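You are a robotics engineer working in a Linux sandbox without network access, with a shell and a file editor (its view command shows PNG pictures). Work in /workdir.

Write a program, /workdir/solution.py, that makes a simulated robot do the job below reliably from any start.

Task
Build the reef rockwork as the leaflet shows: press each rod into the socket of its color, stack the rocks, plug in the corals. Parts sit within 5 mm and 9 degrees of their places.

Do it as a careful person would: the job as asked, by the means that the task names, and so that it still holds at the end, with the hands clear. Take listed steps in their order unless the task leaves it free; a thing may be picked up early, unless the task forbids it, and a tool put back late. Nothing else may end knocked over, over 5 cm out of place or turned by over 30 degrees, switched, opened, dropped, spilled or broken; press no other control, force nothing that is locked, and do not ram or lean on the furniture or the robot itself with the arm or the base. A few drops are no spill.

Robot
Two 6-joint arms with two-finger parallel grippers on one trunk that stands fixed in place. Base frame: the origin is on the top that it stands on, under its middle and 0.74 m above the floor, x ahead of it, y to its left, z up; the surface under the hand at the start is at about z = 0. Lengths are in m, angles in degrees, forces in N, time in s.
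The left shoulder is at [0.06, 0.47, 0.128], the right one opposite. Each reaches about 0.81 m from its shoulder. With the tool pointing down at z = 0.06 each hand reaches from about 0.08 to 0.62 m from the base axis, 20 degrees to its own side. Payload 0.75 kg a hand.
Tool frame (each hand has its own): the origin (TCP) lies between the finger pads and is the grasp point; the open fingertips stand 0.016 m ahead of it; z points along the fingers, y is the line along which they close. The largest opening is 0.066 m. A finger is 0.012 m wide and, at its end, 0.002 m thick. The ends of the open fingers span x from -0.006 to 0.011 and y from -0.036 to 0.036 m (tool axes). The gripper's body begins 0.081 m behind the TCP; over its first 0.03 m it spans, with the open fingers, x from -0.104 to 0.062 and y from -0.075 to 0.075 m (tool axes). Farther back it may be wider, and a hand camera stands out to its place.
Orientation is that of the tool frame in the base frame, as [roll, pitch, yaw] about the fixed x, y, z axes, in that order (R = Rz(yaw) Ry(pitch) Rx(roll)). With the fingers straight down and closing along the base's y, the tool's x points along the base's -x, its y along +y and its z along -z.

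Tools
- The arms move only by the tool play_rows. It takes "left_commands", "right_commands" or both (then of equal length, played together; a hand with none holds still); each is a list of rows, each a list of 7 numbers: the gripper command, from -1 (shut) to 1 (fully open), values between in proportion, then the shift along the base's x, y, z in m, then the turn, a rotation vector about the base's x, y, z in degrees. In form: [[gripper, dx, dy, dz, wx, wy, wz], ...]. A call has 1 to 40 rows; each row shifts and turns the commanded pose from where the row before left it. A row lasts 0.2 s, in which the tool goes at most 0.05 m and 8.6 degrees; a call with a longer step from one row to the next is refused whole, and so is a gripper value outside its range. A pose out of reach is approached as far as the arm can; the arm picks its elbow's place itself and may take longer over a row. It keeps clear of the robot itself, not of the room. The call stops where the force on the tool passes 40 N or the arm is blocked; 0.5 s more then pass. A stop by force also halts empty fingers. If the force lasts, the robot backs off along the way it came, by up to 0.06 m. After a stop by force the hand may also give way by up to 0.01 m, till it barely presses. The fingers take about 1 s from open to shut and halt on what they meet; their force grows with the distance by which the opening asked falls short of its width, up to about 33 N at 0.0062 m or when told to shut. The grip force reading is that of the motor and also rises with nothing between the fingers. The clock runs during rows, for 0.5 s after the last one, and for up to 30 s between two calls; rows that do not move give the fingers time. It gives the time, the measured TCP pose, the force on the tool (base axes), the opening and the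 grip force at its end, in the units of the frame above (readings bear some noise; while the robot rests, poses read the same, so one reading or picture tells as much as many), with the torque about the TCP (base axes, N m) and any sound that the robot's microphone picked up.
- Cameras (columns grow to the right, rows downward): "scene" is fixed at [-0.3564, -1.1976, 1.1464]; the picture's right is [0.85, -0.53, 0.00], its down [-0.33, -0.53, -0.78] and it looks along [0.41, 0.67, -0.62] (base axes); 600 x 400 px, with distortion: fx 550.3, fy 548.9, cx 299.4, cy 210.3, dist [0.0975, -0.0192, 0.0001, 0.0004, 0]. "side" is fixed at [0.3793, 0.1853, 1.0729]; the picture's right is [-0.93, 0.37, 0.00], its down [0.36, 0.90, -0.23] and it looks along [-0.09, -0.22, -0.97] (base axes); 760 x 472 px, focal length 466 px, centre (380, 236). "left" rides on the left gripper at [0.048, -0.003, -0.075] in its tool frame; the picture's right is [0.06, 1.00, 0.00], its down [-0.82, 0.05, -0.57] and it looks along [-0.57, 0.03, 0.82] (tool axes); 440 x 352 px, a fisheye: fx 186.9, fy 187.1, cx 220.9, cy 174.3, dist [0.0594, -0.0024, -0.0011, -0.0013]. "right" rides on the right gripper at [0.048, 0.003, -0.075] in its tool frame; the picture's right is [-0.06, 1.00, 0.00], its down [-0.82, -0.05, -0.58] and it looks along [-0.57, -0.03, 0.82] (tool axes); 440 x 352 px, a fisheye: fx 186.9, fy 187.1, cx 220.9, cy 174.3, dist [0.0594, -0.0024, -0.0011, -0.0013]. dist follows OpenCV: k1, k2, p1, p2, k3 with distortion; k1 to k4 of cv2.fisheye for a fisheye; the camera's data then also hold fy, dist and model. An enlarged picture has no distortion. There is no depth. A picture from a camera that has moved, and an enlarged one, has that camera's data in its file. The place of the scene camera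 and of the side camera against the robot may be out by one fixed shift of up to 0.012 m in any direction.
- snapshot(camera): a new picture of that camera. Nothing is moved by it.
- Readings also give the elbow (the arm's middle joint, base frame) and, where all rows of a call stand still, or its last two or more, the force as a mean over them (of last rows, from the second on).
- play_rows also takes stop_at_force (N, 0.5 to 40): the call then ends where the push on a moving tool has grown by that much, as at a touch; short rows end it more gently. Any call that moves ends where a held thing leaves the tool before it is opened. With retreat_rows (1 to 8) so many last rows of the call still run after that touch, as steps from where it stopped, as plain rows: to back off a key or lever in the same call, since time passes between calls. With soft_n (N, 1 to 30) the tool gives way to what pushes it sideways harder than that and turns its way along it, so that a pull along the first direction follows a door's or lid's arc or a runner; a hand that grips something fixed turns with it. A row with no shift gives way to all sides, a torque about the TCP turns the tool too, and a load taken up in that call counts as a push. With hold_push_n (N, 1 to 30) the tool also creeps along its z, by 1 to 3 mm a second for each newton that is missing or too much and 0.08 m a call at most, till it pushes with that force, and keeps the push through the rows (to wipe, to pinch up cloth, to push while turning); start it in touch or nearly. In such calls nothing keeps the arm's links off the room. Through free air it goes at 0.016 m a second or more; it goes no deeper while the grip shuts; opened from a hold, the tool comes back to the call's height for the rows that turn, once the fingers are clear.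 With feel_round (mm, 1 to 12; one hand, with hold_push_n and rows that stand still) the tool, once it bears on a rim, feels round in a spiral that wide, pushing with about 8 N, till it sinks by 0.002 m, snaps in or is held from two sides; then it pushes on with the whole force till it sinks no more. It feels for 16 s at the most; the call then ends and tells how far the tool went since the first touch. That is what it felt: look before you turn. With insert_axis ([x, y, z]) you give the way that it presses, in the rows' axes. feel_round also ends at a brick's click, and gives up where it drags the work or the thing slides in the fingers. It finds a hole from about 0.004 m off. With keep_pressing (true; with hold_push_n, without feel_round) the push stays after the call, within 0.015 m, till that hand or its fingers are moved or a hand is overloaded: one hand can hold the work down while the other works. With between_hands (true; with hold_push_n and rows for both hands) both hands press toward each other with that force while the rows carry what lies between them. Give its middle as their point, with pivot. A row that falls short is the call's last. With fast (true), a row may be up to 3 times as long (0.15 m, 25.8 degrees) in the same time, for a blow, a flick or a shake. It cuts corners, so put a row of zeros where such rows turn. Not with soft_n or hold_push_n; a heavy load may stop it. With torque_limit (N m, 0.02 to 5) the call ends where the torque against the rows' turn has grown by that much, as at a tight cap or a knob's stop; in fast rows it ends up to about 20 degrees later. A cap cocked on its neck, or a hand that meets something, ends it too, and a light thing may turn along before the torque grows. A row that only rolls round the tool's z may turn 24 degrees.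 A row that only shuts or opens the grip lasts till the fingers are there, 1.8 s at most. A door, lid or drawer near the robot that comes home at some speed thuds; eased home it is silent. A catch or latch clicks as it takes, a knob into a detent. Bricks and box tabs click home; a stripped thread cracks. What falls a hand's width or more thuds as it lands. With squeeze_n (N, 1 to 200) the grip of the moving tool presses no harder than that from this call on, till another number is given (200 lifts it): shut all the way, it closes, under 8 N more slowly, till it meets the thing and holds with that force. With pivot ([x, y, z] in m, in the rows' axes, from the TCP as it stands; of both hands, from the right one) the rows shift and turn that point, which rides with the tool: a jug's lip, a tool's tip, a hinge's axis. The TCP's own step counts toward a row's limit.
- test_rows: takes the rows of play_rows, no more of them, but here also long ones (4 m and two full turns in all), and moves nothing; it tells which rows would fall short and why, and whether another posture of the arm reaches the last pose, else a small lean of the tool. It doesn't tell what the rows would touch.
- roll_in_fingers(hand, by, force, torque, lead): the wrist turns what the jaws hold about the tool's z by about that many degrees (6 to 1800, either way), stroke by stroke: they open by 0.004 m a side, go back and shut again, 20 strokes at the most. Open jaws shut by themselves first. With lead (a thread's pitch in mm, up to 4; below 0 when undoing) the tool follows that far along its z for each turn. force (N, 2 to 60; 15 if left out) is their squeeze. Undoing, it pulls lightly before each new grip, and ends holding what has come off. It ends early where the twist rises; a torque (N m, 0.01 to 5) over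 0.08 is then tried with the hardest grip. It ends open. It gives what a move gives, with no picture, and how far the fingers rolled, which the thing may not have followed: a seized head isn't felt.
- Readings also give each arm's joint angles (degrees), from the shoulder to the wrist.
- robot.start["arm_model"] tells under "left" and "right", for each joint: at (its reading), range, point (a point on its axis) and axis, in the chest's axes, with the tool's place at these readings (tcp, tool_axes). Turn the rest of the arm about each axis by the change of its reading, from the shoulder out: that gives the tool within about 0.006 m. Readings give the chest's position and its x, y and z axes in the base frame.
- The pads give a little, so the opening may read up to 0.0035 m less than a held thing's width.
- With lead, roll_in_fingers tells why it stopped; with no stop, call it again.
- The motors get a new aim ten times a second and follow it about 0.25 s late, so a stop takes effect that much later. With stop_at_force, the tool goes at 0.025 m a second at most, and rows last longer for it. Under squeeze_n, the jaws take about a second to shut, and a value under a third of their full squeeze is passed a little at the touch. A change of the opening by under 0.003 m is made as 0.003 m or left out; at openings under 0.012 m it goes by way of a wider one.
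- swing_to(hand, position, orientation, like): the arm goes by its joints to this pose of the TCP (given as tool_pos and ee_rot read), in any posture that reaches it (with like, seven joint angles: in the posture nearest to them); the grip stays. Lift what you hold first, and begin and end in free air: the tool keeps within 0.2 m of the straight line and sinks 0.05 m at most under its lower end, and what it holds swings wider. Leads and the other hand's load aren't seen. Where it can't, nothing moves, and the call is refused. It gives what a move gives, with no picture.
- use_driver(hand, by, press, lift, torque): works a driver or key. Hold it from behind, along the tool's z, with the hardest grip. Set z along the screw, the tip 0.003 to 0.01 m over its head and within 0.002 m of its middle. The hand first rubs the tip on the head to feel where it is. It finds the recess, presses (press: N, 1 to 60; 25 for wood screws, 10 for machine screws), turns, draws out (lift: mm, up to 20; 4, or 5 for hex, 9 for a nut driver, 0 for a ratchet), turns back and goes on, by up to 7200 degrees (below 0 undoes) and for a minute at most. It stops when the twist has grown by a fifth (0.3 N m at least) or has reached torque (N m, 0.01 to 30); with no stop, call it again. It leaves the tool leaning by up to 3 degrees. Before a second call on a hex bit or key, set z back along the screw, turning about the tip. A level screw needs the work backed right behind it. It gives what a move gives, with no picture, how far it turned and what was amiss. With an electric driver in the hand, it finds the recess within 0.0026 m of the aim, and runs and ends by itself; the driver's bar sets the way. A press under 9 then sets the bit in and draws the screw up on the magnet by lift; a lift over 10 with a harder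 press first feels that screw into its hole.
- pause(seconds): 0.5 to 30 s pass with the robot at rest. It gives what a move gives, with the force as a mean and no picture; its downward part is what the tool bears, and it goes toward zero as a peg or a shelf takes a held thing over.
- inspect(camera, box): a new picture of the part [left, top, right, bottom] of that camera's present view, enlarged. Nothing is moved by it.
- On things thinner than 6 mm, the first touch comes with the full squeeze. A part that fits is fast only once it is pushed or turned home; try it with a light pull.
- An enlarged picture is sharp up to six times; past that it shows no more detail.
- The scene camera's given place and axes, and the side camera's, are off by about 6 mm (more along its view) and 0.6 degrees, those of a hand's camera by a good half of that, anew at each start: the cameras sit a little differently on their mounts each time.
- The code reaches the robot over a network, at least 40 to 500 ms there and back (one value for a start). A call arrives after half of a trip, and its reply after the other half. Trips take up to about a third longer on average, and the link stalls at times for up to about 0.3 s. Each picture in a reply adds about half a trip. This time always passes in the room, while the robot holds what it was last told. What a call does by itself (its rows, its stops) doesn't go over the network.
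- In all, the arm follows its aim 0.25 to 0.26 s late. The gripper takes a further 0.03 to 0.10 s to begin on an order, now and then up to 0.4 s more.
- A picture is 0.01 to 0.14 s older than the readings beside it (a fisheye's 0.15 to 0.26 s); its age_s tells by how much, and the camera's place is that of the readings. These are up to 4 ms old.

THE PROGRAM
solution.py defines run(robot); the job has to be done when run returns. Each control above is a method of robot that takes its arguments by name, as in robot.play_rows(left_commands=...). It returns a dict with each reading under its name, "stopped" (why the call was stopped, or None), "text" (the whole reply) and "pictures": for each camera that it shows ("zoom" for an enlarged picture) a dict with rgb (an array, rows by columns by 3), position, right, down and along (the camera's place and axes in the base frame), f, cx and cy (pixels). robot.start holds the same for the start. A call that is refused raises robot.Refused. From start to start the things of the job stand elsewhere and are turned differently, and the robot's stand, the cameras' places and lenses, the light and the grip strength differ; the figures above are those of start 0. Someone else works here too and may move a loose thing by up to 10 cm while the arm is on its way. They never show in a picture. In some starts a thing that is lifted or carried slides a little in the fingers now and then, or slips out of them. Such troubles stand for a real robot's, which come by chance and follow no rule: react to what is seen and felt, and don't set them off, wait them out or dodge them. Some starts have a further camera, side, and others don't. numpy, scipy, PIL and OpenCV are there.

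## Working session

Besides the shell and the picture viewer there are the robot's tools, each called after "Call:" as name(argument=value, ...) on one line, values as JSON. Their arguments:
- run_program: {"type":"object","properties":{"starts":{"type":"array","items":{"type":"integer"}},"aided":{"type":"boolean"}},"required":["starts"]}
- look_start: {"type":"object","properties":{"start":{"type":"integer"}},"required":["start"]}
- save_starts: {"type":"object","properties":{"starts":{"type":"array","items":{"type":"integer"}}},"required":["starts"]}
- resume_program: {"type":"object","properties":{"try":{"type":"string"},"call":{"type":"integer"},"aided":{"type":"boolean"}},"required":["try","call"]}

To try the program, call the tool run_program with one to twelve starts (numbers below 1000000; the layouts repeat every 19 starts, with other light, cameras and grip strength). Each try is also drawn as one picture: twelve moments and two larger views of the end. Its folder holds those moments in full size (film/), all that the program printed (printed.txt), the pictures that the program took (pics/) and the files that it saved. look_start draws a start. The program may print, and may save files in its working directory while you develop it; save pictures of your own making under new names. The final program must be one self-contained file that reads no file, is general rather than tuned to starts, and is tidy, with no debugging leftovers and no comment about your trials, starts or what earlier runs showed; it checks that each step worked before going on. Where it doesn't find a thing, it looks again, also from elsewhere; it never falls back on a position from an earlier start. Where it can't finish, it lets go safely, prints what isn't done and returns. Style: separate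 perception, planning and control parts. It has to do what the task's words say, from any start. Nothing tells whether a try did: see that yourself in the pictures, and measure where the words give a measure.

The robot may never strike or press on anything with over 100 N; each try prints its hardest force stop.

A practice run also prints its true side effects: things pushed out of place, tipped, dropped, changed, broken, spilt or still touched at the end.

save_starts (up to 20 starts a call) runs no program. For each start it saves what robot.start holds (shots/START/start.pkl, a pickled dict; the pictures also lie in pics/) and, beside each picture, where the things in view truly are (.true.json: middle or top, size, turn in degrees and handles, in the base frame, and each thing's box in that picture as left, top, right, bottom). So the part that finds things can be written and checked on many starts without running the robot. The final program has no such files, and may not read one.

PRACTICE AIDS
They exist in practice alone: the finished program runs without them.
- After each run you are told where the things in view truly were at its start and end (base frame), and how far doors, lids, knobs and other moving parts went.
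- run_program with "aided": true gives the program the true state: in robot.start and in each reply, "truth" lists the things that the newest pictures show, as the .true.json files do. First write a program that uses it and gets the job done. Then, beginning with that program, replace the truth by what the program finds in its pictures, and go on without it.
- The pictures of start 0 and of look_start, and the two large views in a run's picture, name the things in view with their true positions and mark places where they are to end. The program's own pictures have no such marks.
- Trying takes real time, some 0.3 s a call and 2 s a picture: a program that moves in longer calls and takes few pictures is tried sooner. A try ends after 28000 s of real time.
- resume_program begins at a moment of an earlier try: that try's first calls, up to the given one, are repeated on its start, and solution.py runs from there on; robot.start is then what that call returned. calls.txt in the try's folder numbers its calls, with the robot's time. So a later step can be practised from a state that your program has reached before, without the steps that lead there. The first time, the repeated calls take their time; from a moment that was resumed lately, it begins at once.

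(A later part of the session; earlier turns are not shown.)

```bash
cd /workdir && cat dev/src/00_head.py dev/src/10_kit.py dev/src/28_parts.py dev/src/22_block.py
```

```text
"""Builds the reef rockwork: rods into their sockets, rocks onto the rods, corals into the rocks."""

import itertools
import time
from dataclasses import dataclass
from functools import cached_property

import cv2
import numpy as np
from scipy.interpolate import CubicSpline
from scipy.ndimage import gaussian_filter1d, uniform_filter1d
from scipy.optimize import least_squares
from scipy.spatial.transform import Rotation
# =============================================================================
# The kit and the gripper (lengths in m)
# =============================================================================

FULL_GAP = 0.066
PLATE_SIZE = (0.31, 0.12, 0.018)
HOLDER_SIZE = (0.17, 0.06, 0.01)
COLLAR_X, COLLAR_TOP = (-0.055, 0.0, 0.055), 0.028
LEAFLET_SIZE = (0.42, 0.193, 0.265)
SOCKET_X = {"orange": -0.095, "yellow": 0.015, "green": 0.105}
SOCKETS = np.array([(x, 0.0, PLATE_SIZE[2]) for x in SOCKET_X.values()])
SOCKET_DEPTH = 0.012
RING_RADIUS = 0.0131
ROD_RADIUS = 0.005
HOLE_RADIUS = 0.0063
DISC_RADIUS, DISC_BOTTOM, DISC_TOP = 0.0131, 0.015, 0.0235

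# Colours as log(red / green), log(blue / green) and log brightness over that of the table.
TONES = {
    "table": (-0.196, -0.124, 0.0), "wood": (0.11, -0.21, 0.4), "plug": (0.04, -0.03, 0.3),
    "plate": (-0.02, 0.02, -0.2), "white": (0.0, -0.04, 0.6), "beige": (0.12, -0.29, 0.25),
    "purple": (0.27, 0.46, -0.1), "pink": (0.34, 0.13, 0.25), "grey": (-0.04, 0.05, -0.05),
    "orange": (0.68, -0.72, -0.05), "yellow": (0.12, -1.0, 0.0), "green": (-0.66, -0.75, -0.2),
    "teal": (-0.95, -0.03, -0.35)}

# Each rock's outline at six levels: 32 radii round it, in 1/200 of its half size (hexadecimal).
ROCK_LEVELS = (0.0, 0.14, 0.36, 0.62, 0.85, 1.0)
ROCK_OUTLINES = {
    "white rock":
        "97918d88827b77787d7f8083888f9695989995938e8f97979692959d9d9a9797"
        "a8a7a6a4a4a49c989997979ba1a7adb2b1ada6a6a7abb0acaba2abb4adaba5a5"
        "b9c5c5cfcbc5b2b3b2b1b9bbc6c6cbc8bebeb6b3b9bdbbb8b6b2b5c0c5c9bdb3"
        "cbcfcbc2bdb4b3c2c3bdc2c4cacdcbc9c1beb9bbc1cecfc0c4cdc7c3d1d2c9ca"
        "c9c4c0c4b8abacb5bfbdb2b4bcbcbebabcc0bfb6bdc4c5c1c3cac6b6b5b8c8c9"
        "b9b7b6b4a99aa3a5a1a4a4a6a8a6a3a7adacaba9a9adadadaeb2b6aca2a7afb4",
    "beige rock":
        "919090908584827f817c797f898d909391909394979a9a98928d8e8c888a8c90"
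        "aeb1bac1b2a29a9a9a9496a4a9b0b6b4b1aeaeb2b5b5b0afaea3a6b4b3aeacad"
        "b9c3c9cbc8b3a7b3afacb2b6bbc5c5c1bab6b5bbbfbfb9b8b8bbbdc5c7ccc6ba"
        "cccdcdc2bfb1b7c0c1c0bbc1c7cdc4c5c2c0c3cfced0cfc6cad1d0c9c9d2d0cf"
        "cecccdc1aea9acb2bcb9b1b6babcbec2c3c2c2bec4cac9c2c8cbcbbeb7b7c3ca"
        "b7b9b8aea29da19fa0a2a4a5a8a9a9a7b1afb0aeb2b1b1afaeb1b2aba5a4acaf",
    "purple rock":
        "9592949b9d9a97918d8d8d8a8b8b8b8a898e8b8485888b99a6a6a1a0a09f9c98"
        "b6b4b3b7bcbbbdb7b8c0b5aaa59fa9a8a8ababa19fa7a7bcc0bdbfc0c0c6c2b9"
        "c3b8b4bbc3cad9d3d0cac1b5b5b7b9c5c7bfc0c0c0c2b7bbc3bebac0cccfcac9"
        "b7b9c0bbbbbdbebfbfc3bbb7b5b9bec6cdcec2c3cecbc3bfc1c2c3c0b9b6b6b5"
        "b7bac2bebcb3b2b4bcb5aeaaaba9abb8b8b9b5b1b5c1c9c1c0c3c5bfb9b3a8b0"
        "989f9f9f9d9d9f9ba09fa2989a9c979d99949da0a1a7a9adadada8a8a8a29a94",
    "long arch rock":
        "b0b0b3b5af9d87726b7078818893a0abb3b2ab926e503f3c43546b7e8b98a4ad"
        "babac2c8cac1a683788a9eafb7b8bbbbbbb8bab1977a655e637b9aaeb7babdbf"
        "c8c8ccd8e8efca9d8ba7d6eeefdad2ccc8c7ccd8d7bda18d89a7d5ecf0d9d2cc"
        "c2c9c6d3e7e9cca386a6d6eff2dbc7bebec8c6d2eaeacea587a6d2f2f2dbc7c4"
        "bfbac3cde2d9b18d788eb7f0f3dccec3c1bcc7d0ddd3b48e7a8eb8f1f4dccdc4"
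        "bdbec4cdd5bc9069535f91cde7d5c9c1bdbec5cdd8c2916b586394d1e8d4c9c1",
    "pink rock":
        "84828484807e858b8889929b988f91949594959896918f918f9099a29a8c8485"
        "a39e9b999c9ea8b2aaadbbb9aca2a1aaaeafb7bab6b8acaeaeb0bdc2bbaca4a9"
        "b4b9afa6a7acbcc8cfcccdc8bab2b4b5bac9cecac8ccc8c6bcc6cfcec9c5c0bb"
        "c9c4b7aeb0b5c3caced1d1d0c3b1b2b0bdc8c6c1bec5c3c5b9bfc6c7c3c0c7cd"
        "c4bbb6b1b1b4b8bdbdc1bebdada8afb3b1b8bcb5b7b8b4b2afb2bdc1b9bbc8cc"
        "afadaba9aaaba59fa5aca1a89f9e9c9a9aa0a7a7a89fa1aaaaa9acadb0b1b0af",
    "grey rock":
        "8e878688898e97958f8a8783888c8a8b8b8c8881828886828792999c9d9c9993"
        "a7a6a9a8adbabdbebabbb4abafacadb1b3b2b6b1ada7a8a5abb4b7b3b4bab6ad"
        "b2b0aeb3bac5d0cdd1c9b8b0b0b1bac2ccc8c8beb9b5b6b6b8c3c6c0bdc5c0b6"
        "b6bbb0afbbc6ccc8c4b6aaabb4c5c3c0c4bfbec0c1c4c0bbbcbdbbbbb0aab1b2"
        "c2c6b8aeb5bfc2b3a79e9daeb2bfbbbcc7c0babec2c7c7c3c4c0b5bcc3bbb2bc"
        "b3b0a79da5a6a6a1999d939f9e9fa0acb0b4aeacb0b8b9b5b5b3afb0b2a79faf"}
# =============================================================================
# The things of the job. A thing's frame lies in the middle of its underside.
# =============================================================================

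class Thing:
    """Something that stands on the table; its frame is None until it has been found."""
    placed = False

    def __init__(self, name, colour, size):
        self.name, self.colour, self.size = name, colour, np.array(size)
        self.frame = None
        self.cloud = box_corners(self.size * (-0.5, -0.5, 0.0), self.size * (0.5, 0.5, 1.0))
        self.shape = [Block(pose(UP * self.height / 2), self.size / 2)]

    @property
    def height(self):
        return self.size[2]

    @property
    def middle(self):
        return apply(self.frame, UP * self.height / 2)

    def patches(self):
        """The convex pieces by whose colours it is recognised."""
        return [(self.cloud, self.colour)]

    def contours(self, frame, eye):
        return [Contour(*hull_contour(apply(frame, self.cloud), eye, 0.004), coloured(self.colour), 0.0005)]

    def blocks(self, frame=None):
        frame = self.frame if frame is None else frame
        return [Block(frame @ block.frame, block.half, block.radius) for block in self.shape]

    def lookalikes(self, frame):
        """Frames in which it would look much the same."""
        return []

    def postures(self, upright=False):
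        """The frames in which it can lie at the origin of a level top."""
        return self.turned(np.eye(3), np.pi)

    def turned(self, rotation, span=2 * np.pi):
        cloud = self.cloud @ rotation.T
        middle = np.r_[(rotation @ UP)[:2] * self.height / 2, cloud[:, 2].min()]
        step = min(rad(15), 0.012 / norm((cloud - middle)[:, :2]).max())
        return [flat_pose(0.0, 0.0, yaw) @ pose(-middle, rotation) for yaw in np.arange(0.0, span, step)]


class Plate(Thing):
    """The base plate; it is recognised together with the parts that have been put on it."""

    def __init__(self, parts):
        super().__init__("plate", "plate", PLATE_SIZE)
        self.parts = parts

    def built(self, frame):
        return [(part, frame @ inverse(self.frame) @ part.frame) for part in self.parts if part.placed]

    def patches(self):
        rings = [(socket + lathe((RING_RADIUS, -0.001), (RING_RADIUS, 0.001)), colour) for socket, colour in zip(SOCKETS, SOCKET_X)]
        rocks = [(apply(frame, part.cloud), part.colour) for part, frame in self.built(pose()) if isinstance(part, Rock)]
        return super().patches() + rings + rocks

    def contours(self, frame, eye):
        built = self.built(frame)
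        own = super().contours(frame, eye) + [ring_contour(frame, socket, colour, eye) for socket, colour in zip(SOCKETS, SOCKET_X)]
        contours = []
        for thing, found in [(self, own)] + [(part, part.contours(place, eye)) for part, place in built]:
            hiding = [block for part, place in built if part is not thing for block in part.blocks(place)]
            hiding += self.blocks(shifted(frame, -0.001 * UP)) if thing is not self else []
            contours += [contour.past(hiding, eye) for contour in found]
        return contours

    def postures(self, upright=False):
        if self.frame is None:
            return self.turned(np.eye(3))
        return [flat_pose(0.0, 0.0, heading_of(self.frame[:3, 0]) + rad(turned)) for turned in range(-40, 41, 4)]


class Holder(Thing):
    """A wooden slab with three collars."""

    def __init__(self):
        super().__init__("holder", "wood", HOLDER_SIZE)
        self.shape += [Block(pose((x, 0.0, COLLAR_TOP / 2)), (0.003, 0.003, COLLAR_TOP / 2 - 0.009), 0.009) for x in COLLAR_X]


class Leaflet(Thing):
    """A card folded like a tent, with its ridge along x."""

    def __init__(self):
        super().__init__("leaflet", "white", LEAFLET_SIZE)
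        self.footprint = self.cloud * (1.0, 1.0, 0.02)
        self.cloud[self.cloud[:, 2] > 0, 1] *= 0.02
        width, depth, height = self.size
        self.shape = [Block(pose((0.0, side * depth / 4, height / 2), about(0, side * np.arctan2(depth / 2, height))),
                            (width / 2, 0.002, np.hypot(depth / 2, height) / 2), 0.005) for side in (-1, 1)]

    def patches(self):
        return [(self.footprint, self.colour)]


class Part(Thing):
    """A part of the rockwork; `seat` is its place in the plate's frame."""
    supports = ()  # the things that it goes into or onto
    depth = 0.0    # how far it slides into or onto them
    opening, grip = FULL_GAP, (0.0, FULL_GAP)  # the fingers' gap to come near it, and when they hold it

    def __init__(self, name, colour, size, sockets, level):
        super().__init__(name, colour, size)
        self.sockets = sockets
        self.seat = pose((np.mean([SOCKET_X[socket] for socket in sockets]), 0.0, level))

    def equivalents(self, frame):
        """Frames in which the part looks and serves the same."""
        return frame[None]


class RoundPart(Part):
    """A part whose turn about its own axis does not matter."""

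    def equivalents(self, frame):
        if tilt_of(frame) < rad(15):
            return frame @ pose(rotation=about(2, rad(np.arange(0, 360, 15))))
        level = unit(np.cross(UP, frame[:3, 2]))
        frame = pose(frame[:3, 3], np.c_[np.cross(level, frame[:3, 2]), level, frame[:3, 2]])
        return frame @ pose(rotation=about(2, np.array([0.0, np.pi])))


class Rod(RoundPart):
    opening, grip = 0.036, (0.004, 0.014)

    def __init__(self, colour, length):
        super().__init__(colour + " rod", colour, (2 * ROD_RADIUS, 2 * ROD_RADIUS, length), [colour],
                         PLATE_SIZE[2] - SOCKET_DEPTH)
        self.cloud = lathe((ROD_RADIUS - 0.0015, 0.0), (ROD_RADIUS, 0.002),
                           (ROD_RADIUS, length - 0.002), (ROD_RADIUS - 0.0015, length))
        self.spheres = np.array([(0.0, 0.0, z, ROD_RADIUS) for z in np.linspace(ROD_RADIUS, length, 10)])
        self.shape = [Block(pose(UP * length / 2), (0.0, 0.0, length / 2 - 0.003), ROD_RADIUS)]

    def contours(self, frame, eye):
        return [Contour(*hull_contour(apply(frame, self.cloud), eye, 0.0015), coloured(self.colour), 0.00025)]

    def postures(self, upright=False):
        return [pose()] + ([] if upright else self.turned(about(1, np.pi / 2), np.pi))

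    def equivalents(self, frame):
        frames = super().equivalents(frame)
        if tilt_of(frame) < rad(15):
            return frames
        return np.vstack([frames, frames @ pose(UP * self.height, about(0, np.pi))])


class Coral(RoundPart):
    """A stem, a disc and a crown, whose outline is given as pairs of radius and height."""
    opening, grip = 0.046, (0.017, 0.03)

    def __init__(self, name, colour, crown, socket, rock_top):
        super().__init__(name, colour, (2 * DISC_RADIUS, 2 * DISC_RADIUS, crown[-1][1]), [socket], rock_top - DISC_BOTTOM)
        self.stem = lathe((ROD_RADIUS - 0.0015, 0.0), (ROD_RADIUS, 0.003), (ROD_RADIUS, DISC_BOTTOM))
        self.disc = lathe((DISC_RADIUS - 0.001, DISC_BOTTOM), (DISC_RADIUS, DISC_BOTTOM + 0.001),
                          (DISC_RADIUS, DISC_TOP - 0.001), (DISC_RADIUS - 0.001, DISC_TOP))
        self.crown = lathe(*crown, count=16)
        self.cloud = np.vstack([self.stem, self.disc, self.crown])
        self.spheres = np.array([(0.0, 0.0, 0.005, 0.005), (0.0, 0.0, 0.022, 0.013), (0.0, 0.0, self.height - 0.012, 0.013)])
        middle = (DISC_BOTTOM + self.height) / 2
        self.shape = [Block(pose(UP * DISC_BOTTOM / 2), (0.0, 0.0, DISC_BOTTOM / 2 - 0.004), ROD_RADIUS),
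                      Block(pose(UP * middle), (0.005, 0.005, middle - DISC_BOTTOM - 0.008), 0.008)]

    def patches(self):
        return [(self.crown, self.colour), (self.disc, "plug")]

    def contours(self, frame, eye):
        pieces = [apply(frame, piece) for piece in (self.stem, self.disc, self.crown)]
        looks = ((coloured("plug"), 0.00025, 0.001), (coloured("plug", self.colour), 0.00025, 0.001),
                 (coloured(self.colour), 0.002, 0.004))
        contours = []
        for piece, (inside, spread, spacing) in zip(pieces, looks):
            points, normals = hull_contour(piece, eye, spacing)
            free = ~np.any([covered(points + 0.0007 * normals, other, eye) for other in pieces if other is not piece], axis=0)
            contours.append(Contour(points[free], normals[free], inside, spread))
        return contours

    def postures(self, upright=False):
        return [pose()] + ([] if upright else self.turned(about(1, rad(95))) + self.turned(about(1, rad(55))))


class Rock(Part):
    opening, grip = FULL_GAP, (0.018, 0.063)

    def __init__(self, name, colour, size, sockets, level):
        super().__init__(name, colour, size, sockets, level)
        self.holes = np.array([(SOCKET_X[socket] - self.seat[0, 3], 0.0, self.height) for socket in sockets])
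        table = np.frombuffer(bytes.fromhex(ROCK_OUTLINES[name]), np.uint8).reshape(len(ROCK_LEVELS), -1) / 200
        rings = CubicSpline(np.linspace(0, 1, table.shape[1] + 1), np.c_[table, table[:, 0]], axis=1,
                            bc_type="periodic")(np.arange(256) / 256)
        levels = np.linspace(0.0, 1.0, 21)
        radii = np.array([np.interp(levels, ROCK_LEVELS, column) for column in rings.T]).T
        surface = (radii[..., None] * circle(0.5, count=256) + levels[:, None, None] * UP) * self.size
        self.surface, self.cloud = surface.reshape(-1, 3), surface[::4, ::8].reshape(-1, 3)
        radius = min(self.size[1:]) / 2
        self.spheres = np.array([(x, y, self.height / 2, radius)
                                 for x in np.linspace(-1, 1, 7) * (self.size[0] / 2 - radius)
                                 for y in np.array([-1, 1]) * (self.size[1] / 2 - radius)])
        self.shape = [Block(pose(UP * self.height / 2), self.size / 2 - 0.014, 0.014)]

    def contours(self, frame, eye):
        surface = apply(frame, self.surface)
        contours = [Contour(*loop_contour(surface[outermost(surface, eye, 110)], eye), coloured(self.colour), 0.0004)]
        facing = unit(eye - frame[:3, 3]) @ frame[:3, 2]
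        for hole in self.holes if abs(facing) > 0.6 else ():
            contours.append(Contour(*rim_contour(frame, hole * (1, 1, facing > 0), HOLE_RADIUS, eye), dark, 0.0004, 0.004))
        return contours

    def lookalikes(self, frame):
        middle = UP * self.height / 2
        return [frame @ pose(middle, about(axis, np.pi)) @ pose(-middle) for axis in range(3)]

    def postures(self, upright=False):
        return [frame for roll in ((0,) if upright else (0, 90, 180, 270)) for frame in self.turned(about(0, rad(roll)))]


def leaflet_parts():
    """The parts in the leaflet's order, each with the height at which it comes to sit."""
    top = dict.fromkeys(SOCKET_X, PLATE_SIZE[2])
    parts = [Rod("orange", 0.1), Rod("yellow", 0.068), Rod("green", 0.082)]
    for name, colour, size, sockets in (
            ("white rock", "white", (0.089, 0.058, 0.042), ["orange"]),
            ("beige rock", "beige", (0.076, 0.056, 0.042), ["yellow"]),
            ("purple rock", "purple", (0.075, 0.053, 0.05), ["green"]),
            ("long arch rock", "white", (0.168, 0.05, 0.03), ["orange", "yellow"]),
            ("pink rock", "pink", (0.067, 0.048, 0.032), ["orange"]),
            ("grey rock", "grey", (0.06, 0.049, 0.036), ["green"])):
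        parts.append(Rock(name, colour, size, sockets, top[sockets[0]]))
        top.update({socket: top[socket] + size[2] for socket in sockets})
    for name, colour, crown, socket in (
            ("teal staghorn coral", "teal", ((0.005, DISC_TOP), (0.011, 0.042), (0.004, 0.055)), "orange"),
            ("orange polyp coral", "orange", ((0.0105, DISC_TOP), (0.0125, 0.033), (0.008, 0.038)), "yellow"),
            ("green brain coral", "green",
             ((0.0128, DISC_TOP), (0.013, 0.028), (0.0112, 0.035), (0.007, 0.0408), (0.002, 0.043)), "green")):
        parts.append(Coral(name, colour, crown, socket, top[socket]))
    return parts


class Scene:
    """What is known about where everything is."""

    def __init__(self):
        self.parts = leaflet_parts()
        self.plate, self.holders, self.leaflet = Plate(self.parts), [Holder(), Holder()], Leaflet()
        rods, rocks = {}, {}
        for part in self.parts:
            if isinstance(part, Rod):
                part.supports, part.depth, rods[part.colour] = [self.plate], SOCKET_DEPTH, part
            elif isinstance(part, Rock):
                part.supports = [rods[socket] for socket in part.sockets]
                part.depth = max(rod.seat[2, 3] + rod.height for rod in part.supports) - part.seat[2, 3]
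                rocks.update(dict.fromkeys(part.sockets, part))
            else:
                part.supports, part.depth = [rocks[part.sockets[0]]], DISC_BOTTOM

    @property
    def things(self):
        """Everything, the larger things before the smaller ones of like colours."""
        return [self.plate, self.leaflet, *self.holders, *sorted(self.parts, key=lambda part: -part.size.max())]

    def known(self, without=()):
        return [thing for thing in self.things if thing.frame is not None and thing not in without]

    def blocks(self, without=()):
        return [block for thing in self.known(without) for block in thing.blocks()]

    def hiding(self, thing):
        """The blocks that may hide a thing."""
        return self.blocks([thing, *(part for part in self.parts if part.placed and thing is self.plate)])

    def ground(self, points):
        """The height of what a part would stand on at these points."""
        heights = np.zeros(points.shape[:-1])
        for thing in [self.plate, *self.holders]:
            if thing.frame is not None:
                inside = np.all(np.abs(apply(inverse(thing.frame), points)[..., :2]) < thing.size[:2] / 2, axis=-1)
                heights[inside] = thing.height
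        return heights

    def resting(self, thing):
        """A thing's frame, set level on its ground if it stands about upright."""
        x, y, z = thing.frame[:3, 3]
        ground = self.ground(thing.frame[None, :3, 3])[0] if isinstance(thing, Part) else 0.0
        if thing.placed or tilt_of(thing.frame) > rad(8) or abs(z - ground) > 0.008:
            return thing.frame
        return flat_pose(x, y, heading_of(thing.frame[:3, 0]), ground)

    def entries(self, part):
        """The mouths of the holes, or the tops of the rods, at which a part goes in or on."""
        if isinstance(part, Rock):
            return np.array([apply(rod.frame, UP * rod.height) for rod in part.supports])
        support, nominal = part.supports[0], part.seat[:3, 3] + UP * part.depth
        return apply(support.frame, [nominal - (support.seat[:3, 3] if support is not self.plate else 0.0)])

    def goal(self, part):
        """Where a part is to end, going by where its supports are."""
        return flat_pose(*self.entries(part).mean(axis=0)[:2], heading_of(self.plate.frame[:3, 0]), part.seat[2, 3])

    def top(self):
        """The height of what has been built."""
        return max([self.plate.height] + [part.frame[2, 3] + part.height for part in self.parts if part.placed])

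    def offset(self, part):
        """How far a part is from its goal: sideways, upward, and by what angle."""
        goal = self.goal(part)
        frame = nearest(part.equivalents(part.frame), goal)
        step = difference(goal, frame)
        return norm(step[:2]), step[2], tilt_of(frame) if isinstance(part, RoundPart) else norm(step[3:])

    def engaged(self, part):
        """Whether a part has entered its hole or been threaded on its rods."""
        sideways, upward, _ = self.offset(part)
        return sideways < 0.006 and -0.006 < upward < part.depth - 0.003 and tilt_of(part.frame) < rad(15)

    def seated(self, part):
        sideways, upward, angle = self.offset(part)
        return sideways < 0.004 and abs(upward) < 0.003 and angle < rad(5)

    def move(self, thing, frame):
        """Takes a new pose of a thing; the plate carries what has been built."""
        for part in self.parts:
            if thing is self.plate and part.placed:
                part.frame = frame @ inverse(thing.frame) @ part.frame
        thing.frame = frame
@dataclass
class Block:
    """A box of the given half sizes, grown by a radius."""
    frame: np.ndarray
    half: tuple
    radius: float = 0.0

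    def local(self, points):
        return (points - self.frame[:3, 3]) @ self.frame[:3, :3]

    def distance(self, points):
        excess = np.abs(self.local(points)) - self.half
        return norm(np.maximum(excess, 0.0)) + np.minimum(excess.max(axis=-1), 0.0) - self.radius

    def hides(self, points, eye):
        """Whether the lines of sight to the points pass through the block, taken with sharp corners."""
        start, half = self.local(points), np.add(self.half, self.radius)
        crossings = (np.array([-half, half])[:, None] - start) / (self.local(eye) - start + 1e-12)
        enter, leave = crossings.min(axis=0).max(axis=1), crossings.max(axis=0).min(axis=1)
        return (enter < leave) & (leave > 0) & (enter < 1)

    def corners(self):
        half = np.add(self.half, self.radius)
        return apply(self.frame, box_corners(-half, half))


def capsule(start, end, radius):
    start, end = np.asarray(start, float), np.asarray(end, float)
    rotation = Rotation.align_vectors([end - start], [UP])[0].as_matrix()
    return Block(pose((start + end) / 2, rotation), (0.0, 0.0, norm(end - start) / 2), radius)


def box_corners(low, high):
    return np.array(list(itertools.product(*zip(low, high))))


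def lathe(*profile, count=32):
    """Points on a body of revolution, from pairs of radius and height."""
    return np.vstack([circle(radius, z, count) for radius, z in profile])
```

```bash
cd /workdir && cat dev/src/45_search.py dev/src/47_track.py dev/src/60_grasps.py
```

```text
# =============================================================================
# Perception: searching the table for a thing
# =============================================================================

TABLE_AREA = ((-0.12, -0.72), (0.82, 0.72))


def area_round(thing, margin):
    half = thing.size.max() / 2 + margin
    return thing.middle[:2] - half, thing.middle[:2] + half


def section(cloud, height):
    """Points that span the level cut through a convex body."""
    low, high = cloud[cloud[:, 2] <= height, None], cloud[None, cloud[:, 2] > height]
    return (low + (high - low) * (height - low[..., 2:]) / (high - low)[..., 2:]).reshape(-1, 3)[:, :2]


def contrast_kernel(points, cell):
    """Takes the mean within the points' hull less the mean of a band round it."""
    half = int((np.abs(points).max() + 0.014) / cell) + 1
    inner = np.zeros((2 * half + 1, 2 * half + 1), np.uint8)
    cv2.fillConvexPoly(inner, cv2.convexHull(((points[:, ::-1] / cell + half) * 16).astype(np.int32)), 1, shift=4)
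    away = cv2.distanceTransform(1 - inner, cv2.DIST_L2, 5) * cell
    band = (away > 0.003) & (away < 0.013)
    return (inner / inner.sum() - band / band.sum()).astype(np.float32)


class Search:
    """Lays several views onto level planes over an area, and finds where they agree on a thing."""

    def __init__(self, thing, views, scene, area=TABLE_AREA):
        self.thing, self.views, self.layers, self.likes = thing, views, {}, {}
        self.cell = 0.004 if np.ptp(area, axis=0).max() > 0.3 else 0.002
        axes = [np.arange(low, high, self.cell) for low, high in zip(*area)]
        self.grid = np.stack(np.meshgrid(*axes, [0.0], indexing="ij"), axis=-1)[:, :, 0]
        if isinstance(thing, Part):
            self.grid[..., 2] = scene.ground(self.grid)
        self.unexplained = [self._unexplained(view, scene.known([thing])) for view in views]

    def _unexplained(self, view, others):
        """Mask of the pixels that show neither the robot nor a known thing that might be mistaken."""
        clouds = [block.corners() for block in view.screens]
        clouds += [apply(other.frame, other.cloud) for other in others if isinstance(other, Leaflet)]
        clouds += [apply(other.frame, cloud) for other in others for cloud, colour in other.patches()
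                   if np.abs(np.subtract(TONES[colour], TONES[self.thing.colour])[:2]).max() < 0.2]
        return view.clear * (1 - cv2.dilate(view.silhouette(clouds), None, iterations=2))

    def _layer(self, colour, height):
        """How much the plane at this height shows the colour, on average over the views."""
        if colour not in self.likes:
            self.likes[colour] = [likeness(view.tones, colour) * mask for view, mask in zip(self.views, self.unexplained)]
        if (colour, height) not in self.layers:
            points, total, weights = self.grid + height * UP, 0.1 * 0.15, 0.15
            for view, like, mask in zip(self.views, self.likes[colour], self.unexplained):
                pixels, steepness = view.project(points), np.maximum(unit(view.eye - points)[..., 2], 0.0) ** 2
                total, weights = total + steepness * view.sample(like, pixels), weights + steepness * view.sample(mask, pixels)
            self.layers[colour, height] = (total / weights).astype(np.float32)
        return self.layers[colour, height]

    def _scores(self, posture):
        total, weights = 0.0, 0.0
        for cloud, colour in self.thing.patches():
            cloud = apply(posture, cloud)
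            low, span = cloud[:, 2].min(), np.ptp(cloud[:, 2])
            shares = (0.5,) if span < 0.012 else (0.25, 0.9) if span < 0.06 else (0.35, 0.65, 0.95)
            weight = (1.0 if colour == self.thing.colour else 0.35) / len(shares)
            for height in low + span * np.array(shares):
                layer = self._layer(colour, round(height, 3))
                total += weight * cv2.filter2D(layer, -1, contrast_kernel(section(cloud, height), self.cell),
                                               borderType=cv2.BORDER_REPLICATE)
                weights += weight
        return total / weights

    def proposals(self, postures, places, turns):
        """Scores and frames: the best few places, each with its best few distinct postures."""
        scores = np.array([self._scores(posture) for posture in postures])
        rim = int(self.thing.size[:2].min() / 2 / self.cell) + 1
        scores[:, :rim] = scores[:, -rim:] = scores[:, :, :rim] = scores[:, :, -rim:] = -1.0
        found, least = [], max(0.7 * scores.max(), 0.12)
        for _ in range(places):
            peak = self.grid[np.unravel_index(np.argmax(scores.max(axis=0)), scores.shape[1:])]
            near, here = norm(self.grid - peak) < 0.03, []
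            local = scores[:, near]
            for index in np.argsort(-local.max(axis=1)):
                frame = shifted(postures[index], self.grid[near][np.argmax(local[index])])
                if local[index].max() > least and len(here) < turns and all(
                        norm(difference(frame, other)[3:]) > rad(25) for _, other in here):
                    here.append((local[index].max(), frame))
            found += here
            scores[:, near] = -1.0
        return found


def fit_thing(thing, views, scene, guess):
    """Fits a thing that rests near the guessed pose, in the few views that show it best."""
    points = apply(guess, thing.cloud)
    middle = points.mean(axis=0)
    worth = [(view.shows(view.project(points[None])).mean() + 0.01) * unit(view.eye - middle)[2] / view.grain(middle) for view in views]
    views = [views[index] for index in np.argsort(worth)[::-1][:4]]
    lean = 0.15 if tilt_of(guess) > rad(10) else 0.04 if isinstance(thing, Rod) else 0.012
    spreads = (0.01, 0.01, 0.0, 0.0, 0.0, 0.1) if thing is scene.plate else (0.01, 0.01, 0.003, lean, lean, 0.3)
    return fit_pose(thing.contours, views, guess, spreads, pivot=middle, blocks=scene.hiding(thing))


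def right_way_round(thing, views, scene, fit):
    """The best of a fit and the fits of the thing turned round or over."""
    if fit.agreement > 0.9 or fit.agreement < 0.25:
        return fit
    fits = [fit] + [fit_thing(thing, views, scene, frame) for frame in thing.lookalikes(fit.frame)]
    return max(fits, key=lambda each: each.agreement + 0.04 * (each is fit) + 0.04 * each.frame[2, 2])


def locate(thing, views, scene, area=TABLE_AREA, places=3, turns=2):
    """The best fit of the thing within an area, or None if nothing there looks like it."""
    best, result = 0.0, None
    for score, frame in Search(thing, views, scene, area).proposals(thing.postures(), places, turns):
        fit = fit_thing(thing, views, scene, frame)
        if fit.agreement * (score + 0.5) > best:
            best, result = fit.agreement * (score + 0.5), fit
    return result and right_way_round(thing, views, scene, result)
# =============================================================================
# Perception: keeping the scene up to date
# =============================================================================

MOVED_BY = 0.13  # how far a loose thing may have been moved


def convincing(fit):
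    return fit is not None and fit.count > 20 and fit.agreement > 0.45


def outline_points(thing):
    """The corners of the box round a thing."""
    return apply(thing.frame, box_corners(thing.size * (-0.45, -0.45, 0.05), thing.size * (0.45, 0.45, 1.0)))


def track(thing, views, scene, least_seen=0.0):
    """Fits a known thing anew, or finds where it has been moved; tells whether the views show it."""
    fit = fit_thing(thing, views, scene, scene.resting(thing))
    if fit.seen < least_seen:
        return False
    fit = right_way_round(thing, views, scene, fit)
    if fit.agreement < 0.65:
        moved = locate(thing, views, scene, area_round(thing, MOVED_BY))
        fit = moved if convincing(moved) and moved.agreement > fit.agreement + 0.1 else fit
    if convincing(fit):
        scene.move(thing, fit.frame)
    return convincing(fit)


def track_neighbours(part, views, scene):
    for thing in scene.known([scene.leaflet, part]):
        if not thing.placed and min(block.distance(part.middle) for block in thing.blocks()) < 0.12:
            track(thing, views, scene, least_seen=0.55)


def fit_close(part, view, scene, guess):
    """Refines the pose of a part that is about to be grasped."""
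    lean = 0.03 if tilt_of(guess) > rad(10) else 0.012
    return fit_pose(part.contours, [view], guess, (0.004, 0.004, 0.002, lean, lean, 0.05), (0.006, 0.003, 0.002, 0.0015),
                    pivot=apply(guess, UP * part.height / 2), blocks=scene.hiding(part))


def fit_held(part, view, held):
    """Fits a part in the fingers, which was last at `held` in the tool frame and may have slid since."""
    def attempt(step, spreads, reaches):
        return fit_pose(part.contours, [view], view.tool @ nudged(held, step, PAD), spreads, reaches,
                        axes=view.tool[:3, :3], pivot=apply(view.tool, PAD))

    firm = attempt(np.zeros(6), (0.0012, 0.0015, 0.0012, 0.02, 0.02, 0.02), (0.004, 0.002, 0.0015))
    pitches = (0.0,) if firm.agreement > 0.7 else (0.0, -0.25, 0.25, -0.5, 0.5)
    loose = min((attempt(np.r_[0, 0, 0, 0, pitch, 0], (0.006, 0.002, 0.006, 0.04, 0.2, 0.04), (0.01, 0.005, 0.002, 0.0015))
                 for pitch in pitches), key=lambda fit: fit.misfit)
    return loose if loose.misfit < 0.8 * firm.misfit - 0.00003 else firm


def fit_plate(point, views, scene):
    """Refines the pose of the plate, with what it carries, from views of the place round a point."""
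    plate = scene.plate
    fit = fit_pose(plate.contours, views, plate.frame, (0.004, 0.004, 0.0, 0.0, 0.0, 0.012), pivot=point, blocks=scene.hiding(plate))
    if convincing(fit):
        scene.move(plate, fit.frame)
    return fit


def fit_built(part, views, scene, guess, play=0.003):
    """Fits a part that is in or on its supports, or nearly."""
    spreads = (play, play, play, 8 * play, 8 * play, 30 * play)
    hiding = scene.blocks([part, *(support for support in part.supports if isinstance(support, Rod))])
    return fit_pose(part.contours, views, guess, spreads, (2 * play, 0.003, 0.002, 0.0015), blocks=hiding)


def fit_supports(part, views, scene):
    """Refines the poses of what a part goes into or onto; tells whether the views show it."""
    fit_plate(scene.entries(part).mean(axis=0), views, scene)
    if isinstance(part, Rod):
        return convincing(fit_pose(ring_contours(part.colour), views, pose(scene.entries(part)[0]), np.full(6, 0.0005), (0.0015,)))
    fits = [fit_built(support, views, scene, support.frame, 0.0015) for support in part.supports]
    if isinstance(part, Coral) and convincing(fits[0]):
        part.supports[0].frame = fits[0].frame
    return all(convincing(fit) and norm(difference(fit.frame, support.frame)[:2]) < 0.003
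               for fit, support in zip(fits, part.supports))
# =============================================================================
# Planning: grasps, and who carries a part where
# =============================================================================

PAD = np.array([0.002, 0.0, 0.008])  # the point between the fingers that bears on a part
CLEAR_ABOVE = 0.014  # how far a part or the fingers are kept over what they are about to meet


def pad_grasp(point, heading, pitch, roll=0.0):
    rotation = hand_rotation(heading, rad(pitch), rad(roll))
    return pose(np.asarray(point) - rotation @ PAD, rotation)


def overhang(pitch):
    """How far the fingers' ends reach below the pad's point."""
    return 0.008 * np.cos(rad(pitch)) + 0.006 * abs(np.sin(rad(pitch)))


def grasps_of(part):
    """Tool poses in the part's frame, and their costs."""
    pitches = (-55, -47, -40, -33, -20, 0, 10, 20, 30, 38, 45, 52, 60, 68)
    if isinstance(part, Rod):
        # The shallow grasps take a lying rod without the fingers meeting the table.
        found = [(pad_grasp((0, 0, part.height - 0.022), 0.0, pitch), abs(pitch - 18) / 40) for pitch in pitches]
        found += [(pad_grasp((-np.sign(pitch) * (overhang(90 - abs(pitch)) - 0.004), 0, part.height - 0.026), 0.0, pitch),
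                   2 + abs(pitch - 18) / 40) for pitch in pitches if abs(pitch) > 30]
    elif isinstance(part, Coral):
        found = [(pad_grasp((0, 0, DISC_BOTTOM + 0.0012 + overhang(pitch)), 0.0, pitch), abs(pitch - 24) / 40)
                 for pitch in pitches]
    else:
        found = [(pad_grasp((0, 0, part.height / 2), heading, pitch, roll), abs(pitch - 5) / 40 + abs(roll) / 8)
                 for heading in (0.0, np.pi) for pitch in (-25, -12, 0, 10, 20, 30, 40) for roll in (-8, 0, 8)]
    return np.array([grasp for grasp, _ in found]), np.array([cost for _, cost in found])


def approach_height(part, frame, grasp):
    """How far over a grasp the hand has to be for its fingers to clear the part."""
    return max(apply(frame, part.cloud)[:, 2].max() - apply(frame @ grasp, PAD)[2] + 0.01 + CLEAR_ABOVE, 0.04)


def rate_grasps(space, frames, grasps, rise):
    """For each grasp, the best of the part's frames and its merit.

    The hand must be able to go straight up from there by `rise`; where it cannot, the merit is -inf.
    """
    tools = (frames[None] @ grasps[:, None]).reshape(-1, 4, 4)
    heights = np.linspace(0.0, rise, 4)
    postures = np.array([space.model.solve(shifted(tools, height * UP)) for height in heights])
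    slack = np.minimum(space.model.slack(postures).min(axis=0), rad(20))
    clear = np.where((slack > 0) & (np.ptp(postures, axis=0).max(axis=-1) < rad(60)), 0.015, -1.0)
    for q in postures:
        live = clear > 0.001
        if live.any():
            clear[live] = np.minimum(clear[live], space.clearance(q[live]))
    merit = 2 * np.sqrt(np.abs(clear) / 0.015) + slack / rad(20) - np.abs(postures[0]) @ (0, 0, 0, 0.3, 0, 0.1)
    merit = np.where(clear > 0.001, merit, -np.inf).reshape(len(grasps), -1)
    return frames[merit.argmax(axis=1)], merit.max(axis=1)


@dataclass
class Carry:
    """One arm takes a part from one frame to another, which is its seat or a stop on the table."""
    side: str
    grasp: np.ndarray
    source: np.ndarray
    target: np.ndarray
    final: bool


class Planner:
    """Plans with the scene as it is known, and with the idle arm at rest."""

    def __init__(self, scene, models):
        self.scene, self.models = scene, {model.side: model for model in models}

    def space(self, side, part, touched=()):
        idle = next(model for model in self.models.values() if model.side != side)
        blocks = trunk_blocks(self.models.values()) + arm_blocks(idle, polar_posture(idle, *REST))
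        return Space(self.models[side], blocks + self.scene.blocks([part, *touched]), part.opening, None,
                     [block for thing in touched for block in thing.blocks()])

    def at_source(self, side, part, grasps):
        rise = max(approach_height(part, part.frame, grasps[0]), 0.05)
        touched = [part, *part.supports] if part.placed and isinstance(part, Coral) else [part]
        return rate_grasps(self.space(side, part, touched), part.equivalents(part.frame), grasps, rise)

    def at_seat(self, side, part, grasps):
        space = self.space(side, part, part.supports if isinstance(part, Coral) else ())
        return rate_grasps(space, part.equivalents(self.scene.goal(part)), grasps, max(part.depth + CLEAR_ABOVE, 0.045))

    def stops(self, part, near):
        """Frames in which the part can be put on a free piece of table, the nearest first."""
        spots = np.stack(np.meshgrid(np.arange(0.08, 0.52, 0.025), np.arange(-0.45, 0.46, 0.025), [0.01]), -1).reshape(-1, 3)
        blocks = self.scene.blocks([part]) + trunk_blocks(self.models.values())
        postures = part.postures(upright=not isinstance(part, Rod))
        postures = np.array([each for each in postures if not isinstance(part, Rod) or tilt_of(each) > 0])
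        room = np.min([block.distance(spots) for block in blocks], axis=0)
        for index in np.argsort(norm(spots - near) - 2 * np.minimum(room, 0.07)):
            frames = shifted(postures[::len(postures) // 16 + 1], spots[index] * (1, 1, 0))
            points = apply(frames, part.spheres[:, :3])
            free = np.min([(block.distance(points) - part.spheres[:, 3]).min(axis=1) for block in blocks], axis=0) > 0.018
            if free.any():
                yield frames[free]

    def at_stop(self, side, part, frames, grasps):
        """For each of a stop's frames, and for each grasp: the equivalent frame to use and its merit."""
        space = self.space(side, part)
        return zip(*(rate_grasps(space, part.equivalents(frame), grasps, 0.055) for frame in frames))

    def carry(self, part, rather=None):
        """The next carry that brings a part to its seat or to where it can be taken anew, or None."""
        grasps, costs = grasps_of(part)
        takes = {side: self.at_source(side, part, grasps) for side in self.models}
        puts = {side: self.at_seat(side, part, grasps) for side in self.models}
        merits = {side: takes[side][1] + puts[side][1] - costs for side in self.models}
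        side = max(merits, key=lambda each: merits[each].max() + (each == rather))
        best = np.argmax(merits[side])
        if np.isfinite(merits[side][best]):
            return Carry(side, grasps[best], takes[side][0][best], puts[side][0][best], True)
        giver = max(takes, key=lambda each: (takes[each][1] - costs).max())
        taker = max(puts, key=lambda each: (puts[each][1] - costs).max())
        first, second = (np.flatnonzero(np.isfinite(rating[1])) for rating in (takes[giver], puts[taker]))
        if not len(first) or not len(second):
            return None
        middle = (self.models[giver].shoulder + self.models[taker].shoulder) / 2 * (1, 1, 0) + (0.2, 0.0, 0.0)
        options = []
        for frames in itertools.islice(self.stops(part, middle), 150):
            targets, giving = self.at_stop(giver, part, frames, grasps[first])
            giving = np.array(giving) + (takes[giver][1] - costs)[first]
            usable = np.flatnonzero(np.isfinite(giving.max(axis=1)))
            if len(usable):
                taking = np.array(list(self.at_stop(taker, part, frames[usable], grasps[second]))[1])
                taking = (taking + (puts[taker][1] - costs)[second]).max(axis=1)
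                for index, merit in zip(usable[np.isfinite(taking)], taking[np.isfinite(taking)]):
                    best = np.argmax(giving[index])
                    options.append((merit + giving[index, best], Carry(
                        giver, grasps[first[best]], takes[giver][0][first[best]], targets[index][best], False)))
            if len(options) > 12:
                break
        return max(options, key=lambda option: option[0])[1] if options else None

    def press(self, rod):
        """How to set the ends of the shut fingers on top of a rod, or None."""
        pitches = np.array([0, 10, 20, 30, 40])
        rotations = hand_rotation(0.0, rad(pitches))
        ends = np.array([(0.007 if pitch else 0.0025, 0.0, 0.016) for pitch in pitches])
        grasps = pose(UP * rod.height - np.einsum("nij,nj->ni", rotations, ends), rotations)
        ratings = {side: self.at_source(side, rod, grasps) for side in self.models}
        side = max(ratings, key=lambda each: (ratings[each][1] - pitches / 15).max())
        frames, merits = ratings[side]
        best = np.argmax(merits - pitches / 15)
        return Carry(side, grasps[best], frames[best], frames[best], True) if np.isfinite(merits[best]) else None

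    def nearest_stop(self, side, part, grasp, near):
        """A frame on the table in which a part that is held with this grasp can be put down."""
        for frames in itertools.islice(self.stops(part, near), 200):
            targets, merits = self.at_stop(side, part, frames, grasp[None])
            if np.isfinite(np.max(merits)):
                return targets[np.argmax(merits)][0]
        return None
```

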